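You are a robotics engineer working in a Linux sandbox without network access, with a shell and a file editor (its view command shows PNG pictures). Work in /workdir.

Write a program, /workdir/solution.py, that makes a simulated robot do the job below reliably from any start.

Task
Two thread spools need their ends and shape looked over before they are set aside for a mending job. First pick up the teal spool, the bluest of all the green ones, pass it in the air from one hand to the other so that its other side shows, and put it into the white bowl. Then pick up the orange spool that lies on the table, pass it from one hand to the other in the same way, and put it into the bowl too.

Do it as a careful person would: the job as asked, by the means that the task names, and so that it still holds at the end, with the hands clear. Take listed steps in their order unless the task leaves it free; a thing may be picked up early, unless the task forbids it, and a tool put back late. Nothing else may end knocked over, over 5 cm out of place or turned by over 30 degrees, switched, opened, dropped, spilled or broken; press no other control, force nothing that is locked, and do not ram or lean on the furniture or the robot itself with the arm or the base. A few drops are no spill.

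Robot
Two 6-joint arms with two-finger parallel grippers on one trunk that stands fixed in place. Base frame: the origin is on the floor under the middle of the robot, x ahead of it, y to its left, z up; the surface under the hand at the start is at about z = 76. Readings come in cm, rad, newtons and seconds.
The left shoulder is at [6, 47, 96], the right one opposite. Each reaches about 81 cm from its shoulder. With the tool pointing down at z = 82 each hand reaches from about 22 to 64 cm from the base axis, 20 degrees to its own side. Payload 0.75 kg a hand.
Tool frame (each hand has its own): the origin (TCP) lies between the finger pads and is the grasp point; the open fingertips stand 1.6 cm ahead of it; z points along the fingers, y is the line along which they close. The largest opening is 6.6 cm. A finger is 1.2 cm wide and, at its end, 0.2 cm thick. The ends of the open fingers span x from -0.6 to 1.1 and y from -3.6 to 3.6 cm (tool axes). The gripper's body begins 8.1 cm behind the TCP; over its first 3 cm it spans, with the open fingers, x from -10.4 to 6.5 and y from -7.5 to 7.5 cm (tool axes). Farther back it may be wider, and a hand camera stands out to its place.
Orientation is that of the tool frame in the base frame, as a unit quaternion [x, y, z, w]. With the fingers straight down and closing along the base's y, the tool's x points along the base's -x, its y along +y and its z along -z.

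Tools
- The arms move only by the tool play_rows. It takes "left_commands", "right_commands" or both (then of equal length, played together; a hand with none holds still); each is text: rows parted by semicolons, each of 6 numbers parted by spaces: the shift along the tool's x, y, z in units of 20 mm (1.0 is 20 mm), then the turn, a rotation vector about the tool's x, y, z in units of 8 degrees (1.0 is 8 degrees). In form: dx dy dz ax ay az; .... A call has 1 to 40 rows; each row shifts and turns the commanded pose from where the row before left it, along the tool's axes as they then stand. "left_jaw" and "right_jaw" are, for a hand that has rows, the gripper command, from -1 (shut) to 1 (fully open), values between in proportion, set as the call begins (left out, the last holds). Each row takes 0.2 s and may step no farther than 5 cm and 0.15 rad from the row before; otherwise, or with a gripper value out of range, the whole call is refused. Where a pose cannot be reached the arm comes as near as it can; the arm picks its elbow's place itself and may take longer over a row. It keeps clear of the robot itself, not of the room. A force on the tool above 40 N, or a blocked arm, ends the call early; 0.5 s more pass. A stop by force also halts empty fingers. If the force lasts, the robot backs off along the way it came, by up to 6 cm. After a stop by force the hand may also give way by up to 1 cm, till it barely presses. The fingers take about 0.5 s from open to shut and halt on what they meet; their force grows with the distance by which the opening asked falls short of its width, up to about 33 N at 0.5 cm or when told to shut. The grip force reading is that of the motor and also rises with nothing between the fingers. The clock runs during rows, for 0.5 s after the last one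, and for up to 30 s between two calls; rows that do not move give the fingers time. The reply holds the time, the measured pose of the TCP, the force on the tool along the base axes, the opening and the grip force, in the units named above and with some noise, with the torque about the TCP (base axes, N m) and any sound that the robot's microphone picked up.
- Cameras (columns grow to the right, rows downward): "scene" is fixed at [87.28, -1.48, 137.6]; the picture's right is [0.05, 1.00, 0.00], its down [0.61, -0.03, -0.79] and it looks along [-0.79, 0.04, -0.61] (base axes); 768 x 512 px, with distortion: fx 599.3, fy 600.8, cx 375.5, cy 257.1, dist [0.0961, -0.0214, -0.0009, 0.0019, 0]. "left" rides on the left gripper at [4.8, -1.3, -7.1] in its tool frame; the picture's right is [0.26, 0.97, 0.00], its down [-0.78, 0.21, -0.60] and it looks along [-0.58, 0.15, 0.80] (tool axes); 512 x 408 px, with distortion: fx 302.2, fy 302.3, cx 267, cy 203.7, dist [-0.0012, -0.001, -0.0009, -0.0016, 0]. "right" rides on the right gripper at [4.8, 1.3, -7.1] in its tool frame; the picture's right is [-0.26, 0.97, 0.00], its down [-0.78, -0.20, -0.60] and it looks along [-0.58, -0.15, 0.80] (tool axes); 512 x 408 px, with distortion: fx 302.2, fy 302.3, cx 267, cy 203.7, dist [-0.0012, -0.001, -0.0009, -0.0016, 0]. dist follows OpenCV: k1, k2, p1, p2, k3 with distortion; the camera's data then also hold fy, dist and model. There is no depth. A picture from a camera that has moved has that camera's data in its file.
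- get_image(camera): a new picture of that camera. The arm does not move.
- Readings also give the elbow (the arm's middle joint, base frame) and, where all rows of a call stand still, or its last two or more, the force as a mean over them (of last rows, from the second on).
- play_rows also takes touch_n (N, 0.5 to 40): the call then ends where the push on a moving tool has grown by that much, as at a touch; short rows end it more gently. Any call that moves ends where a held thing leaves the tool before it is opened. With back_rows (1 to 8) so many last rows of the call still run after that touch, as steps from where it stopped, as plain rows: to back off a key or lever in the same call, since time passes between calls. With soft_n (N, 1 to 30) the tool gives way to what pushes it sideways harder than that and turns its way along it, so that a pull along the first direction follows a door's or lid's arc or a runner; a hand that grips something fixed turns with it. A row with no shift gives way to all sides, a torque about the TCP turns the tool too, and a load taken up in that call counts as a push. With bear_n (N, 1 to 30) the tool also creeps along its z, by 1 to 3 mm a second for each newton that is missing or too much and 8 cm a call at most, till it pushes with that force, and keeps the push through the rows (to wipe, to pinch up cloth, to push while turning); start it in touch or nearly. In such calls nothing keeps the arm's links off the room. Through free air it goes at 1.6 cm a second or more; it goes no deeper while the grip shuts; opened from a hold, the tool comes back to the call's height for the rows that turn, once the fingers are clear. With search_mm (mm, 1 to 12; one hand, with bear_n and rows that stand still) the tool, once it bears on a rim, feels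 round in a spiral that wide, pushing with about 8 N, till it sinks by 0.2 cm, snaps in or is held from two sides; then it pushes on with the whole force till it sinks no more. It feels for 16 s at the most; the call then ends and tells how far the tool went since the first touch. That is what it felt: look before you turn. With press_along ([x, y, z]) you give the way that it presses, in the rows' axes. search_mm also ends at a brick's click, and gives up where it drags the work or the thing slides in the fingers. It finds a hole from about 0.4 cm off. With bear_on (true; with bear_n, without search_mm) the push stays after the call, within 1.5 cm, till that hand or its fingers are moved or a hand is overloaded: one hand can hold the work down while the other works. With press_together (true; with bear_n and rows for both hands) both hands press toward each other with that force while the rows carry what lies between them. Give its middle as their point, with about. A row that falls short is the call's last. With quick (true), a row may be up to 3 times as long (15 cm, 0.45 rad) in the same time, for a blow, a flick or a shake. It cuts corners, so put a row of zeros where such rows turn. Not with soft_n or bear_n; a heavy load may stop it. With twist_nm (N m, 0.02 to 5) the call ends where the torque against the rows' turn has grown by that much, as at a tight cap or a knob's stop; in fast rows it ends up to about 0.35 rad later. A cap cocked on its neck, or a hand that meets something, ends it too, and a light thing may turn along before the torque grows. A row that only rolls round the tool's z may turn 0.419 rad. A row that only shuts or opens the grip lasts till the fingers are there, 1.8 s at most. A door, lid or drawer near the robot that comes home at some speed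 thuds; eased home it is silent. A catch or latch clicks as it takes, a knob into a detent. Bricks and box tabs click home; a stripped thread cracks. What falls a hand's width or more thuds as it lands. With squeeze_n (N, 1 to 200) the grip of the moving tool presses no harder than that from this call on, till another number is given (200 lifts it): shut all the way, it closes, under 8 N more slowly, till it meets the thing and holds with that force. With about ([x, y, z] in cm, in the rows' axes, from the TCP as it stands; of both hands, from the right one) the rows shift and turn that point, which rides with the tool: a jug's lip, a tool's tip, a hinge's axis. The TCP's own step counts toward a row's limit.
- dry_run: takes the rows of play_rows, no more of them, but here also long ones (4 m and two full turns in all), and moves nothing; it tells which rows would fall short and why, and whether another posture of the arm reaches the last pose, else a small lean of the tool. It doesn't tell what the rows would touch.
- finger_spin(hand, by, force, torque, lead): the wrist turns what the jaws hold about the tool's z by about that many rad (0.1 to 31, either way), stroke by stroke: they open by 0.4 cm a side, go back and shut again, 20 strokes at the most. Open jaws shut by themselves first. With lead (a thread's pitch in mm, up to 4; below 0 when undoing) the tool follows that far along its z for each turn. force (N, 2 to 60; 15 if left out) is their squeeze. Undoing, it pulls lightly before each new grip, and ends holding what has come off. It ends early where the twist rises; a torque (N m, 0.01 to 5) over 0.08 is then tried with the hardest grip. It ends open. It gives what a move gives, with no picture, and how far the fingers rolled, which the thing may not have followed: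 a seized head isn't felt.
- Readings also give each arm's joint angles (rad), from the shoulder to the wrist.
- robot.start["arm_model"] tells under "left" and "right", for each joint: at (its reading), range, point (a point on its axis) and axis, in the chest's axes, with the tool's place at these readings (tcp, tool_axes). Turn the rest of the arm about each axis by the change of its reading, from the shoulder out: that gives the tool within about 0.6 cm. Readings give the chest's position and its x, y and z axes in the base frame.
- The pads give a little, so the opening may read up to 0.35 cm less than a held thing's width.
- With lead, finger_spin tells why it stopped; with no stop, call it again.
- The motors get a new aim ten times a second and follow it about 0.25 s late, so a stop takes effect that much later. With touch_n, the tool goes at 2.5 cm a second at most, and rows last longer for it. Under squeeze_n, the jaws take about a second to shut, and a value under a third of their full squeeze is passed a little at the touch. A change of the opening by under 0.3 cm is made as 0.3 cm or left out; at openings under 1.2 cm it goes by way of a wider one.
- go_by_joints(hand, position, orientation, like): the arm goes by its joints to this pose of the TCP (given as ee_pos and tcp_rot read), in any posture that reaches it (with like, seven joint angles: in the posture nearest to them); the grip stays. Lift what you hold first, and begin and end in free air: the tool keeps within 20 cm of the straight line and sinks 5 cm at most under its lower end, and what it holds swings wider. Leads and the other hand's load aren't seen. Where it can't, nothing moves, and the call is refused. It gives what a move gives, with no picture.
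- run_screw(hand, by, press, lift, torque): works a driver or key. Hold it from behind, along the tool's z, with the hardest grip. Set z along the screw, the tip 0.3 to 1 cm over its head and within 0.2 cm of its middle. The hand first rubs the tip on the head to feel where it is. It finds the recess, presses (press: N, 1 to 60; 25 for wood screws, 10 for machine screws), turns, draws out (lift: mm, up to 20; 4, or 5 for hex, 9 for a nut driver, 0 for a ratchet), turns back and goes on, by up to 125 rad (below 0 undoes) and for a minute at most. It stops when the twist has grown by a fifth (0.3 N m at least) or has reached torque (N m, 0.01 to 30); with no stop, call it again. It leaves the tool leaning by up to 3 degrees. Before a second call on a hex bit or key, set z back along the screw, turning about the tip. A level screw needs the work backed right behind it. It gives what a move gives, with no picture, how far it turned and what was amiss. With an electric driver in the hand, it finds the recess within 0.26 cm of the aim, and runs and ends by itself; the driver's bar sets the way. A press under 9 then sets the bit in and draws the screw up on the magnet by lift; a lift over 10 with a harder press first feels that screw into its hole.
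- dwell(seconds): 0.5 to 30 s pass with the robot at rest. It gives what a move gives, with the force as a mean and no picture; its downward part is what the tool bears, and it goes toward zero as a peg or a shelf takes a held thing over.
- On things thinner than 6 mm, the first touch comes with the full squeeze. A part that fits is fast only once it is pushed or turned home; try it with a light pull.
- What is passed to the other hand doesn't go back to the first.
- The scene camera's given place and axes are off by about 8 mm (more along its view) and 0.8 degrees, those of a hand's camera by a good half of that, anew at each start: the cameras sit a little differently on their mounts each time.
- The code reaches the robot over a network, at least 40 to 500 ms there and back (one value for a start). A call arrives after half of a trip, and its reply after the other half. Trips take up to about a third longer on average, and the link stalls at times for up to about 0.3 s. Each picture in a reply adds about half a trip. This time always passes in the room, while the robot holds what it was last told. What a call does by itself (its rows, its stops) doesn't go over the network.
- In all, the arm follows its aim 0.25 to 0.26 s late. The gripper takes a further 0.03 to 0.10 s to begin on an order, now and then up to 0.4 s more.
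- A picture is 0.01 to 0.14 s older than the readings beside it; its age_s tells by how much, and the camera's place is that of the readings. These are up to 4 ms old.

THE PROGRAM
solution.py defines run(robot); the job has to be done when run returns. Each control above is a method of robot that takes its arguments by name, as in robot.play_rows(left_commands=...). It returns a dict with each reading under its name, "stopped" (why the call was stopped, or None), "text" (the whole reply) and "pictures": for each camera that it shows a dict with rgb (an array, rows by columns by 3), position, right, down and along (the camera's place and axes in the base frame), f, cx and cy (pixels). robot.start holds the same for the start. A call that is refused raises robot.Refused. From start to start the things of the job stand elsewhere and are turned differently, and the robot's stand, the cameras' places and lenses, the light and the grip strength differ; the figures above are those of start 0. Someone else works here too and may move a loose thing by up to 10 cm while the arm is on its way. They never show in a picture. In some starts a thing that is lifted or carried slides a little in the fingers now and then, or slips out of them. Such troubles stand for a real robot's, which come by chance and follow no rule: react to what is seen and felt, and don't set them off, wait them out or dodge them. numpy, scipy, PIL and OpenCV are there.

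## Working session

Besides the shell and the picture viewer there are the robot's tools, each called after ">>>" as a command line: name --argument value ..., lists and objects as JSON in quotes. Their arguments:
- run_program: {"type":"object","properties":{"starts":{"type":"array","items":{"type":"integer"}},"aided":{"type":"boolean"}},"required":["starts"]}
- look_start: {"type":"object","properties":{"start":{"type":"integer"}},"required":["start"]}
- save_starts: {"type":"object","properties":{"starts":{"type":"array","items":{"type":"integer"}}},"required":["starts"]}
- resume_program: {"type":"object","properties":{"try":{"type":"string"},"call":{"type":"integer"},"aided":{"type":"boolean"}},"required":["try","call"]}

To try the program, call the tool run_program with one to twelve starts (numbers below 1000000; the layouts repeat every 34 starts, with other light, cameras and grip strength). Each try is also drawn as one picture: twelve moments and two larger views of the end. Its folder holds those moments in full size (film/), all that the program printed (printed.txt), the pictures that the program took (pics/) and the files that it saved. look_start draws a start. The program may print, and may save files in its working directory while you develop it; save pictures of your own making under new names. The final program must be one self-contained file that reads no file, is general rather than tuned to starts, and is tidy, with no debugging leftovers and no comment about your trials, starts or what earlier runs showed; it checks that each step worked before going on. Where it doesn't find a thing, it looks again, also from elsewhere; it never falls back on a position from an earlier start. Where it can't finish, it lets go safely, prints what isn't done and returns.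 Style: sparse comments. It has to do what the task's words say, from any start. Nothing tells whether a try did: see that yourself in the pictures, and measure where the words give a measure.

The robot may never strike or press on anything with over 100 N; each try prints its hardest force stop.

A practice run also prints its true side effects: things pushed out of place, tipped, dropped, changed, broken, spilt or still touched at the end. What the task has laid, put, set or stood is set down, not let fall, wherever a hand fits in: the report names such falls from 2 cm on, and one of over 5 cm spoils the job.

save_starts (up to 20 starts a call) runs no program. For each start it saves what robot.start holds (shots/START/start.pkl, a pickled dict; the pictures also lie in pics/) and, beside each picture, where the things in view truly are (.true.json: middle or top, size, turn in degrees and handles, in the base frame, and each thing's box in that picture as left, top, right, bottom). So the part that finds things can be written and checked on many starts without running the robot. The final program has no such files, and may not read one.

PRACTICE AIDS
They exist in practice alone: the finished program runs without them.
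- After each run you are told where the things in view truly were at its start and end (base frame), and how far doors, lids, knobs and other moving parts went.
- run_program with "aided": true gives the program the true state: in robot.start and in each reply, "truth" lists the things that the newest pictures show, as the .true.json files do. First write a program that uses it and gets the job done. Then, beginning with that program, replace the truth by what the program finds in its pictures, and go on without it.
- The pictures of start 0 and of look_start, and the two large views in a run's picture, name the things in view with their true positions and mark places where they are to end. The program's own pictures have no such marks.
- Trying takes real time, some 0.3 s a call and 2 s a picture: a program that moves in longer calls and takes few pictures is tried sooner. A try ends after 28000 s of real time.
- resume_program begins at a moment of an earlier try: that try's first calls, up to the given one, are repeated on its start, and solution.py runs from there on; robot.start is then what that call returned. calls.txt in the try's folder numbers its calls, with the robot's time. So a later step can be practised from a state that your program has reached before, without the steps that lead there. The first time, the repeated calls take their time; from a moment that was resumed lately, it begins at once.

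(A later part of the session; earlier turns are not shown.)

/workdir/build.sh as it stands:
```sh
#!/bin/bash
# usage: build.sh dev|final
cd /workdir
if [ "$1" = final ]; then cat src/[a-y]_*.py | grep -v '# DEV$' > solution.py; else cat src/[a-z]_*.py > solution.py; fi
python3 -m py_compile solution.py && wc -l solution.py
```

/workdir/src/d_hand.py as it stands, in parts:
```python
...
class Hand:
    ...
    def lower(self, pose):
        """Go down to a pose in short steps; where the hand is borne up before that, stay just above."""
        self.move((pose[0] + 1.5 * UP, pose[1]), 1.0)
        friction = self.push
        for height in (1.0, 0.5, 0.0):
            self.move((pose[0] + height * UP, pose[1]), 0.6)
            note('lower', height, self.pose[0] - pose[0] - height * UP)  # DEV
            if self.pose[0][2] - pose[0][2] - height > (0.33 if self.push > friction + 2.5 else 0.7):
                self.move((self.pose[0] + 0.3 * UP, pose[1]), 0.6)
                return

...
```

```bash
cd /workdir && cat src/b_vision.py src/c_bowl.py; cat dev/t_low2.py
```

```text
# ---------------------------------------------------------------- seeing

def white_point(rgb):
    """The camera's colour cast, from the white table that fills the bright part of the picture."""
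    pixels = cv2.blur(rgb, (5, 5)).reshape(-1, 3)[::7].astype(np.float32)
    pixels = pixels[pixels.max(1) < 245]
    pixels = pixels[pixels.sum(1) >= np.percentile(pixels.sum(1), 70)]
    return np.median(pixels / pixels.mean(1, keepdims=True), axis=0)


def camera_pose(picture):
    axes = np.column_stack([picture["right"], picture["down"], picture["along"]])
    return np.array(picture["position"], float), Rotation.from_matrix(axes).as_matrix()


class View:
    """A white-balanced picture and the pose of its camera."""

    def __init__(self, picture, white, pose):
        self.position, self.axes = pose
        self.focal = float(picture["f"])
        self.matrix = np.array([[self.focal, 0, picture["cx"]],
                                [0, picture.get("fy", self.focal), picture["cy"]], [0, 0, 1]], float)
        self.dist = np.array(picture.get("dist", np.zeros(5)), float)
        self.rgb = picture["rgb"].astype(np.float32) / white.astype(np.float32)
        hsv = cv2.cvtColor(cv2.GaussianBlur(self.rgb, (0, 0), 1.2), cv2.COLOR_RGB2HSV)
        self.hue, self.saturation, self.value = np.moveaxis(hsv, 2, 0)
        self.size = np.array(self.hue.shape[::-1])

    def project(self, points):
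        local = (points - self.position) @ self.axes
        depth = np.maximum(local[..., 2], 0.5)
        x, y = local[..., 0] / depth, local[..., 1] / depth
        k1, k2, p1, p2, k3 = self.dist
        r2 = np.minimum(x * x + y * y, 1.5)
        gain = 1 + r2 * (k1 + r2 * (k2 + r2 * k3))
        bent = np.stack([x * gain + 2 * p1 * x * y + p2 * (r2 + 2 * x * x),
                         y * gain + 2 * p2 * x * y + p1 * (r2 + 2 * y * y)], -1)
        return bent * self.matrix.diagonal()[:2] + self.matrix[:2, 2]

    def rays(self, pixels):
        flat = cv2.undistortPoints(np.array(pixels, float).reshape(-1, 1, 2), self.matrix, self.dist)
        rays = np.column_stack([flat.reshape(-1, 2), np.ones(len(flat))]) @ self.axes.T
        return rays / np.linalg.norm(rays, axis=1, keepdims=True)

    def on_level(self, pixels, z):
        rays = self.rays(pixels)
        return self.position + rays * ((z - self.position[2]) / np.minimum(rays[:, 2:], -1e-3))

    def shows(self, pixels, margin=3):
        return np.all((pixels >= margin) & (pixels <= self.size - 1 - margin), axis=-1)


def peak_offsets(strength, offsets):
    """Where each row of strength peaks, to a fraction of a step, and how high."""
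    strength = np.nan_to_num(strength)
    top = strength.max(1)
    near = np.abs(offsets - offsets[strength.argmax(1), None]) <= 1.5
    weight = np.maximum(strength - 0.5 * top[:, None], 0) * near + 1e-9
    return weight @ offsets / weight.sum(1), top


def finger_outline(view, half_opening):
    """Pixels along the fingers' edges in a view given in the tool frame, with outward normals."""
    pixels, normals = [], []
    for side in (-1, 1):
        place = lambda p: view.project((p + [0, half_opening, 0]) * [1, side, 1])
        inside = place(np.array([0.1, 0.1, 0.3]))
        for (a, b), span in zip(FINGER_EDGES, ((0.06, 1, 20), (0.25, 0.75, 6), (0.06, 1, 20))):
            edge = place(a + np.linspace(*span)[:, None] * (b - a))
            normal = unit((edge[-1] - edge[0])[::-1] * [1, -1])
            pixels.append(edge)
            normals.append(np.tile(normal * np.sign(normal @ (edge[0] - inside)), (len(edge), 1)))
    return np.vstack(pixels), np.vstack(normals)


def fit_mount(view, half_opening):
    """The camera's true pose in the tool frame, from the outline of the fingers; None if unclear."""
    position, axes = view.position, view.axes
    light = cv2.GaussianBlur(view.rgb.max(2), (0, 0), 0.7)
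    spread = np.array([0.4, 0.4, 0.4, 0.005, 0.005, 0.005])

    def outline(x):
        view.position, view.axes = position + x[:3], axes @ turn(x[3:])
        return finger_outline(view, half_opening)

    x = np.zeros(6)
    for reach in (45, 25, 10, 4, 3):
        pixels, normals = outline(x)
        offsets = np.arange(-reach, reach + 0.1, 0.5)
        along = lambda shift: sample(light, pixels[:, None] + (offsets + shift)[:, None] * normals[:, None])
        found, top = peak_offsets(np.log((along(1) + 10) / (along(-1) + 10)) * (along(1) > 60), offsets)
        seen = top > 0.25
        targets = pixels + found[:, None] * normals
        miss = lambda x: np.sum((outline(x)[0] - targets) * normals, axis=1)[seen]
        x = least_squares(lambda x: np.r_[0.4 * tame(miss(x) / max(0.5, reach / 8)), x / spread],
                          x, x_scale=spread, max_nfev=15).x
    if np.sum(np.abs(miss(x)) < 1) < 45:
        return None
    return view.position, view.axes


def spool_points(spool, centre, axis):
    angles = np.linspace(0, 2 * np.pi, 36, endpoint=False)
    ring = np.column_stack([np.cos(angles), np.sin(angles)]) @ across(axis)
    return np.vstack([centre + ring * (spool.radius - SPOOL_EDGE * (1 - np.cos(a)))
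                      + end * axis * (spool.half - SPOOL_EDGE * (1 - np.sin(a)))
                      for a in np.linspace(0, np.pi / 2, 3) for end in (-1, 1)])


def outside_hull(pixels, cloud):
    """How far each pixel lies outside the convex hull of a cloud of pixels."""
    corners = cloud[cv2.convexHull(cloud.astype(np.float32), returnPoints=False).ravel()]
    normals = (np.roll(corners, -1, 0) - corners)[:, ::-1] * [1, -1]
    normals /= np.linalg.norm(normals, axis=1, keepdims=True) + 1e-9
    return (pixels @ normals.T - np.sum(corners * normals, 1)).max(1)


def largest_patch(mask):
    mask = cv2.morphologyEx(mask.astype(np.uint8), cv2.MORPH_OPEN, np.ones((3, 3), np.uint8))
    labels = cv2.connectedComponents(mask, connectivity=4)[1]
    return labels == 1 + np.bincount(labels.ravel(), minlength=2)[1:].argmax()


def colour_blobs(view, spool, distance, count=4):
    """Patches of the spool's colour as (mask, hue); of green ones the bluest comes first."""
    width = 2 * spool.radius * view.focal / distance
    window = int(np.clip(0.45 * width, 5, 61)) | 1
    chroma = view.saturation * view.value
    free = ((view.saturation > (0.33 if spool is TEAL else 0.5)) & (chroma > 8)
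            & (view.hue > spool.hues[0]) & (view.hue < spool.hues[1]))
    merit = 3 * (view.hue - spool.hues[0]) if spool is TEAL else 200 * view.saturation.clip(0, 1)
    for _ in range(count):
        smooth = cv2.medianBlur(np.where(free, merit + 1, 0).astype(np.uint8), window) * free
        if smooth.max() == 0:
            return
        seed = np.unravel_index(smooth.argmax(), smooth.shape)
        mask = free & (merit > smooth[seed] - 36.0) if spool is TEAL else free
        mask = cv2.morphologyEx(mask.astype(np.uint8), cv2.MORPH_OPEN, np.ones((3, 3), np.uint8))
        cv2.circle(mask, (int(seed[1]), int(seed[0])), window // 4, 1, -1)
        labels = cv2.connectedComponents(mask, connectivity=4)[1]
        blob = labels == labels[seed]
        free = free & (cv2.dilate(blob.astype(np.uint8), np.ones((5, 5), np.uint8)) == 0)
        # Leave out the glow that the thread throws on what is near it.
        blob = largest_patch(blob & (chroma > 0.33 * np.median(chroma[blob]))
                             & (view.saturation > 0.72 * np.median(view.saturation[blob])))
        if blob.sum() > max(30, 0.1 * width ** 2):
            yield blob, float(np.median(view.hue[blob]))


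def blob_outline(view, blob):
    """The convex part of a blob's outline, to a fraction of a pixel."""
    contour = max(cv2.findContours(blob.astype(np.uint8), cv2.RETR_EXTERNAL, cv2.CHAIN_APPROX_NONE)[0], key=len)
    pixels = contour.reshape(-1, 2).astype(float)
    normals = (np.roll(pixels, 4, 0) - np.roll(pixels, -4, 0))[:, ::-1] * [1, -1]
    normals /= np.linalg.norm(normals, axis=1, keepdims=True) + 1e-9
    keep = view.shows(pixels, 5) & (outside_hull(pixels, pixels) > -1.5 - len(pixels) / 300)
    pixels, normals = pixels[keep], normals[keep]
    tint = view.rgb[blob].mean(0)
    tint = cv2.GaussianBlur(view.rgb @ unit(tint - tint.mean()).astype(np.float32), (0, 0), 1.0)
    offsets = np.arange(-2.5, 3.1, 0.25)
    along = lambda shift: sample(tint, pixels[:, None] + (offsets + shift)[:, None] * normals[:, None])
    if len(pixels):
        pixels = pixels + (peak_offsets(along(-1) - along(1), offsets)[0][:, None] + 0.3) * normals
    return pixels[::1 + len(pixels) // 150]


def fit_spool(view, spool, outline, centre, axis, height_spread, slope_spread):
    """Fit the spool's shape to an outline: (cost, centre, axis, share of its rim that was seen)."""
    sideways = across(axis)
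    pose = lambda x: (centre + x[:3], unit(axis + x[3:] @ sideways))
    miss = lambda x: outside_hull(outline, view.project(spool_points(spool, *pose(x))))
    scale = 0.7 + np.ptp(outline, axis=0).max() / 200
    weight = 5 / np.sqrt(len(outline))

    def residuals(x, slack):
        return np.r_[weight * tame(miss(x) / (scale * slack)), x[:2] / 8, x[2] / height_spread,
                     (pose(x)[1][2] - axis[2]) / slope_spread]

    x = np.zeros(5)
    for slack in (6, 1):
        result = least_squares(residuals, x, args=(slack,), x_scale=[1, 1, 1, 0.3, 0.3], max_nfev=15)
        x = result.x
    rim = view.project(spool_points(spool, *pose(x)))
    spokes = outline[np.abs(miss(x)) < 1.5 * scale] - rim.mean(0)
    sectors = np.unique(np.floor(np.arctan2(spokes[:, 1], spokes[:, 0]) * 12 / np.pi))
    return result.cost, *pose(x), len(sectors) / 24


def find_lying(view, spool, accept, distance, height=None, spread=1.5, least_share=0.55):
    """The spool where it lies; accept tells which places may be taken for it."""
    level = TABLE_Z + spool.radius if height is None else height
    for blob, hue in colour_blobs(view, spool, distance):
        if spool is TEAL and hue < LEAST_TEAL_HUE:
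            continue
        ground = view.on_level(np.argwhere(blob)[::5, ::-1], level)
        centre = ground.mean(0)
        outline = blob_outline(view, blob)
        if not accept(centre) or len(outline) < 20:
            continue
        long_way = np.linalg.svd(ground - centre, full_matrices=False)[2][0]
        angle = np.arctan2(long_way[1], long_way[0])
        fits = [fit_spool(view, spool, outline, centre, heading(angle + a), spread, 0.1)
                for a in (0, np.pi / 3, -np.pi / 3)]
        _, centre, axis, share = min(fits, key=lambda fit: fit[0])
        if share >= least_share and abs(centre[2] - level) < 3 * spread:
            return Sight(centre, axis, hue)
    return None


def find_held(view, spool, centre, axes, leeway):
    """The spool in the air, within leeway of a place and roughly along one of these axes."""
    distance = np.linalg.norm(centre - view.position)
    fits = []
    for blob, hue in colour_blobs(view, spool, distance, count=3):
        outline = blob_outline(view, blob)
        if len(outline) < 20:
            continue
        start = view.position + distance * view.rays(np.argwhere(blob).mean(0)[::-1])[0]
        if np.linalg.norm(start - centre) > leeway + 1:
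            continue
        for axis in axes:
            cost, found, way, share = fit_spool(view, spool, outline, start, axis, 8, 1)
            if share >= 0.5 and np.linalg.norm(found - centre) < leeway:
                fits.append((cost, Sight(found, way * np.sign(way @ axis), hue)))
    return min(fits, key=lambda fit: fit[0])[1] if fits else None


def edge_field(rgb, usable):
    """Thin edges of light and tint, as complex numbers that hold twice their direction."""
    light = rgb.mean(2) + 5
    field = 0
    for channel in (np.log(light), 2.5 * (rgb[..., 1] + 5 - light) / light):
        channel = cv2.GaussianBlur(channel, (0, 0), 1.2)
        field = field + (cv2.Sobel(channel, -1, 0, 1) / 8 + 1j * cv2.Sobel(channel, -1, 1, 0) / 8) ** 2
    power = np.abs(field).astype(np.float32)
    rows, columns = np.indices(power.shape, dtype=np.float32)
    step = np.exp(0.5j * np.angle(field)).astype(np.complex64)
    for side in (-1, 1):
        usable = usable & (power >= cv2.remap(power, columns + side * step.imag, rows + side * step.real,
                                              cv2.INTER_LINEAR))
    return field / (power + 0.004 ** 2) * usable


def find_bowl(view, around, reach, size_spread, least_score, least_match=0.55):
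    """The middle of the bowl's rim within reach of a place, or None."""
    around = np.r_[around[:2], RIM_Z]
    distance = np.linalg.norm(view.position - around)
    cell = max(0.06, distance / view.focal)
    ticks = np.arange(-reach - 1.2 * BOWL_RADIUS, reach + 1.2 * BOWL_RADIUS, cell)
    ground = around + np.stack([*np.meshgrid(ticks, ticks, indexing="ij"), np.zeros((len(ticks),) * 2)], -1)
    pixels = view.project(ground).astype(np.float32)
    flatten = lambda image: cv2.remap(image, pixels[..., 0], pixels[..., 1], cv2.INTER_LINEAR)
    bright = np.percentile(view.value, 90)
    pale = (flatten(view.value) > 0.3 * bright) & (flatten(view.saturation) < 0.3) & view.shows(pixels)
    usable = cv2.erode(pale.astype(np.uint8), np.ones((5, 5), np.uint8)) > 0
    edges = edge_field(flatten(cv2.GaussianBlur(view.rgb, (0, 0), 0.6)), usable)

    count = int(1.2 * BOWL_RADIUS / cell)
    span = np.arange(-count, count + 1) * cell
    spoke = span[:, None] + 1j * span
    gather = lambda image, kernel: cv2.filter2D(image.astype(np.float32), -1, kernel.astype(np.float32),
                                                borderType=cv2.BORDER_CONSTANT)
    ring = lambda radius: np.exp(-0.5 * ((np.abs(spoke) - radius) / cell) ** 2) * cell / (2 * np.pi * radius)
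    near = np.hypot(*np.meshgrid(ticks, ticks)) < reach
    best = (0, None, 1, 0)
    for scale in 1 + size_spread * np.linspace(-1, 1, 1 + 2 * int(size_spread * BOWL_RADIUS / cell + 0.5)):
        lip = ring(scale * BOWL_RADIUS) + 0.5 * ring(scale * (BOWL_RADIUS - BOWL_LIP))
        kernel = lip * np.exp(2j * np.angle(spoke))
        score = (gather(edges.real, kernel.real) + gather(edges.imag, kernel.imag)) * near
        spot = np.unravel_index(score.argmax(), score.shape)
        if score[spot] > best[0]:
            best = (score[spot], spot, scale, gather(usable, lip / lip.sum())[spot])
    score, spot, scale, share = best
    note('bowl score %.2f share %.2f scale %.2f' % (score, share or 0, scale or 0))  # DEV
    if score < least_score or score < least_match * share:
        return None
    return view.position + (ground[spot] - view.position) / scale


def clutter_around(view, spool, sight):
    """A function that tells which share of some points shows against neither the bare table nor the spool."""
    taken = (view.saturation > 0.18) | (view.value < 0.4 * np.percentile(view.value, 80))
    padded = spool._replace(radius=spool.radius + 0.35, half=CORE_HALF + 0.2)
    outline = cv2.convexHull(view.project(spool_points(padded, sight.centre, sight.axis)).astype(np.int32))
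    taken = cv2.fillConvexPoly(taken.astype(np.float32), outline, 0)
    return lambda points: np.nan_to_num(sample(taken, view.project(points))).mean()


def bearing(view, spool):
    """Where a nearby spool shows in the picture, in rad from its corner."""
    blob = max((blob for blob, _ in colour_blobs(view, spool, 12)), key=np.sum, default=None)
    return np.full(2, np.nan) if blob is None else np.argwhere(blob).mean(0) / view.focal


def shows_in_bowl(view, spool, bowl):
    """Whether the spool is seen through the bowl's opening."""
    for blob, _ in colour_blobs(view, spool, np.linalg.norm(view.position - bowl) + BOWL_HEIGHT):
        spots = view.on_level(np.argwhere(blob)[:, ::-1], bowl[2])
        if np.mean(np.linalg.norm(spots - bowl, axis=1) < BOWL_RADIUS) > 0.8:
            return True
    return False


from common import *
import re
rows=[]
for f in sorted(glob.glob('/workdir/runs/01[37-9]*/notes.txt')+glob.glob('/workdir/runs/0[2-9]*/notes.txt')):
    d=os.path.dirname(f)
    if not os.path.exists(d+'/log.pkl'): continue
    L=pickle.load(open(d+'/log.pkl','rb')); cur=None
    for line in open(f):
        m=re.match(r'\[(\d+) t=\d+\] release at \[(.*?)\]',line)
        if m: cur=dict(run=os.path.basename(d),plan=float(m[2].split()[2]),steps=[])
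        m=re.match(r'\[(\d+) t=\d+\] lower (\S+) \[(.*)\]',line)
        if m and cur:
            i=int(m[1]); h='left' if 'left_commands' in L[i]['_args'] else 'right'
            if m[2]=='1.0': cur['F0']=L[i-1][h+'_wrist_force'][2]
            cur['steps'].append((float(m[3].split()[2]),L[i][h+'_wrist_force'][2]-cur['F0'])); cur['i']=i
        if 'came free' in line and cur and cur['steps']:
            pics=[r for r in L[cur['i']:] if r.get('_call')=='get_image' and 'truth' in r][:4]
            if len(pics)==4:
                g=lambda r:sorted([t for t in r['truth'] if t['name']=='thread spool'],key=lambda t:-t['size'][0])
                z=np.array([[t['centre'][2] for t in g(r)] for r in pics if len(g(r))==2])
                if len(z)>1:
                    k=int(z[0,1]>z[0,0]); cur['z']=z[:,k]; cur['k']=k; rows.append(cur)
            cur=None
for k in (0,1):
    R=[r for r in rows if r['k']==k]; fall=np.array([r['z'][0]-r['z'][-1] for r in R])
    print('spool',k,len(R),np.percentile(fall,[10,50,90,100]))
    for r in sorted(R,key=lambda r:r['z'][-1]-r['z'][0])[:14 if k else 5]: print(r['run'],'plan %.2f'%r['plan'],r['z'],'F0 %.1f'%r['F0'],' '.join('%.2f/%.1f'%s for s in r['steps']))
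print('early',[(r['run'],r['k'],r['steps']) for r in rows if len(r['steps'])<3])
```

```bash
cd /workdir/dev && python3 t_low2.py; cat ../src/z_dev.py | head -140; ls ../runs | tail -30
```

```text
spool 0 40 [0.29 0.45 0.91 4.1 ]
018_start101 plan 1.37 [82.6 78.5 78.5 78.5] F0 4.7 -0.35/0.2 -0.38/-2.4 -0.07/0.1
020_start130 plan -1.92 [80.5 78.5 78.5 78.5] F0 4.1 0.75/1.1
020_start118 plan -0.43 [80.5 78.8 78.8 78.8] F0 5.6 -0.22/-1.2 0.24/-2.8 -0.22/-1.8
018_start103 plan -1.23 [79.9 78.9 78.9 78.9] F0 5.2 -0.14/-0.8 0.00/-0.3 -0.05/-0.5
019_start120 plan -1.22 [79.9 79.  79.  79. ] F0 5.2 -0.18/-1.1 -0.03/-1.6 -0.25/1.5
spool 1 40 [1.09 1.7  2.22 3.2 ]
018_start101 plan 1.07 [82.2 81.4 79.  79. ] F0 5.0 -0.07/1.1 -0.68/0.9 -0.03/0.7
013_start11 plan -0.68 [81.2 78.8 78.6 78.6] F0 8.4 0.35/-0.4 0.78/8.7
017_start22 plan -0.60 [81.2 79.9 78.7 78.7] F0 4.8 -0.01/0.0 -0.03/-0.4 0.42/4.1
017_start23 plan -0.20 [81.3 80.5 78.9 78.9] F0 4.4 -0.01/1.0 -0.02/2.0 0.51/6.2
013_start20 plan -0.05 [81.  80.6 78.8 78.8] F0 5.6 -0.18/-1.2 0.15/-0.7 0.07/0.0
017_start12 plan -0.05 [80.9 80.5 78.7 78.7] F0 6.0 0.00/-3.2 0.14/-0.6 0.61/2.8
013_start13 plan -0.58 [80.9 80.5 78.8 78.8] F0 4.8 -0.15/-1.0 0.25/1.0 0.74/4.2
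018_start100 plan -0.38 [80.8 79.9 78.7 78.7] F0 4.3 -0.09/-2.1 0.16/-0.1 0.37/3.0
020_start130 plan -0.77 [81.3 79.2 79.2 79.2] F0 4.7 0.01/0.3 0.23/5.0 0.23/4.5
013_start19 plan -0.56 [80.7 78.7 78.7 78.7] F0 5.7 -0.11/0.5 -0.05/-2.3 0.02/-0.7
017_start21 plan -0.90 [80.6 78.7 78.6 78.6] F0 6.3 -0.05/-4.7 0.24/-1.3 0.13/-0.7
017_start24 plan -0.60 [80.7 80.2 78.7 78.7] F0 6.1 -0.12/-0.8 0.22/0.3 0.49/4.6
018_start106 plan -0.42 [80.8 78.8 78.8 78.8] F0 5.2 -0.02/0.6 -0.06/-0.3 0.04/-0.3
018_start103 plan -1.52 [81.4 79.5 79.5 79.5] F0 8.1 0.84/-0.1
early [('013_start11', 1, [(0.35, -0.40000000000000036), (0.78, 8.700000000000001)]), ('018_start103', 1, [(0.84, -0.09999999999999964)]), ('020_start118', 1, [(0.1, 0.5999999999999996), (0.38, 2.999999999999999)]), ('020_start130', 0, [(0.75, 1.1000000000000005)])]


# ---- development only
import pickle, time
np.set_printoptions(precision=2, suppress=True, linewidth=200)
_state = {"log": [], "calls": 0, "file": None, "t": 0}


def note(*a):
    f = _state["file"]
    if f:
        print("[%d t=%.0f]" % (_state["calls"], _state["t"]), *a, file=f, flush=True)


def snap(hand):
    hand.look()


SLIPS = {}


def _slip(f, kw):
    import sys
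    plan = _state.get("slip")
    side = "left" if "left_commands" in kw else "right"
    rows = kw[side + "_commands"].split(";")
    fr, ctx, hand = sys._getframe(), {}, None
    while fr:
        ctx[fr.f_code.co_name] = fr.f_locals
        fr = fr.f_back
    if plan and len(rows) > 1 and plan[0] in ctx and ctx[plan[0]]["spool"].name[0] == plan[1] and ctx["send"]["self"].shut:
        _state["n"] = _state.get("n", 0) + 1
        if _state["n"] == plan[2]:
            _state["slip"] = None
            f(**{side + "_commands": ";".join(rows[:max(1, int(len(rows) * plan[3]))])})
            f(**{side + "_commands": "0 0 0 0 0 0", side + "_jaw": 2 * (2 * ctx[plan[0]]["spool"].radius + 0.7) / 6.6 - 1})
            r = f(**{side + "_commands": "0 0 0 0 0 0", side + "_jaw": -1})
            return dict(r, stopped="emulated slip")
    return f(**kw)


class _Spy:
    def __init__(self, robot):
        self._r = robot
        self.start, self.Refused = robot.start, robot.Refused

    def __getattr__(self, name):
        f = getattr(self._r, name)

        def call(**kw):
            r = _slip(f, kw) if name == "play_rows" else f(**kw)
            _state["calls"] += 1
            _state["t"] = r.get("time_s", _state["t"])
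            _state["log"].append(dict(r, _call=name, _args=kw))
            if r.get("stopped"):
                note("STOP", r["stopped"])
            for line in r["text"].split("\n"):
                if "sound" in line or "heard" in line:
                    note("SOUND", line)
            if "truth" in r and name == "get_image":
                note("   truth", kw["camera"], [(t["name"][:6], t["centre"]) for t in r["truth"] if t["name"] in ("thread spool", "damping bowl")])
            return r
        return call


_init = Job.__init__


def _prelude(self, robot):
    _init(self, robot)
    plan = _state.get("slip")
    if not plan or plan[0] != "bowl":
        return
    _state["slip"] = None
    self.search_bowl()
    hand = self.hands[plan[2] < 0]
    self.park(self.other(hand))
    hand.travel(shifted((self.bowl, DOWNWARD), OVERLOOK + [0, 0, -3]))
    self.see_bowl(hand.look(), 8)
    rim = np.array([0, 5.7 * hand.outward, 0])
    hand.grip(3)
    hand.move((self.bowl + rim + 4 * UP, DOWNWARD))
    hand.move((self.bowl + rim, DOWNWARD), 1.0)
    hand.grip(0)
    hand.move((self.bowl + rim + 1.5 * UP, DOWNWARD), 1.0)
    goal = np.array([plan[1], plan[2], self.bowl[2]]) + rim
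    hand.move((goal + 1.5 * UP, DOWNWARD), 1.0)
    hand.move((goal, DOWNWARD), 0.6)
    hand.grip(3)
    hand.back_off(8)
    hand.grip(MAX_OPENING)
    self.park(hand)
    note("PRELUDE done")


Job.__init__ = _prelude


def _failing(name):
    real = getattr(Job, name)

    def step(self, spool, hand):
        plan = _state.get("slip")
        if plan and plan[0] == "fail_" + name and spool.name[0] == plan[1]:
            _state["n"] = _state.get("n", 0) + 1
            if _state["n"] <= plan[2]:
                raise Failure("emulated")
        return real(self, spool, hand)
    setattr(Job, name, step)


_failing("pass_over")
_failing("put")
_run = run
_print = print


def print(*a, **k):
    _print(*a, **k)
    if "file" not in k:
        note("PRINT", *a)


def run(robot):
    _state["file"] = open("notes.txt", "w")
    _state["log"].append(robot.start)
    _state["slip"] = next((v for k, v in SLIPS.items() if np.allclose(k, robot.start["left_ee_pos"] + robot.start["right_ee_pos"], atol=0.1)), None)
    note("slip plan", _state["slip"])
    try:
        _run(_Spy(robot))
    finally:
        note("END")
        pickle.dump(_state["log"], open("log.pkl", "wb"))
018_start105
018_start106
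018_start107
019_start108
019_start118
019_start120
019_start121
019_start122
019_start125
019_start128
019_start135
020_start118
020_start122
020_start123
020_start124
020_start126
020_start130
021_start235
021_start236
021_start237
021_start238
021_start239
021_start240
021_start241
021_start242
021_start243
021_start244
021_start245
021_start246
022_start235
```

```bash
cd /workdir && sed -i 's/(0.33 if self.push > friction + 2.5 else 0.7)/(0.33 if self.push > friction + 2.5 else 1.1)/' src/d_hand.py && ./build.sh final && diff dev/final_v1.py solution.py; grep -c 'note(\|DEV' solution.py; awk 'length>120' solution.py | wc -l; cp solution.py dev/final_v2.py
```

```text
1120 solution.py
632c632
<             if self.pose[0][2] - pose[0][2] - height > (0.33 if self.push > friction + 2.5 else 0.7):
---
>             if self.pose[0][2] - pose[0][2] - height > (0.33 if self.push > friction + 2.5 else 1.1):
0
0
```

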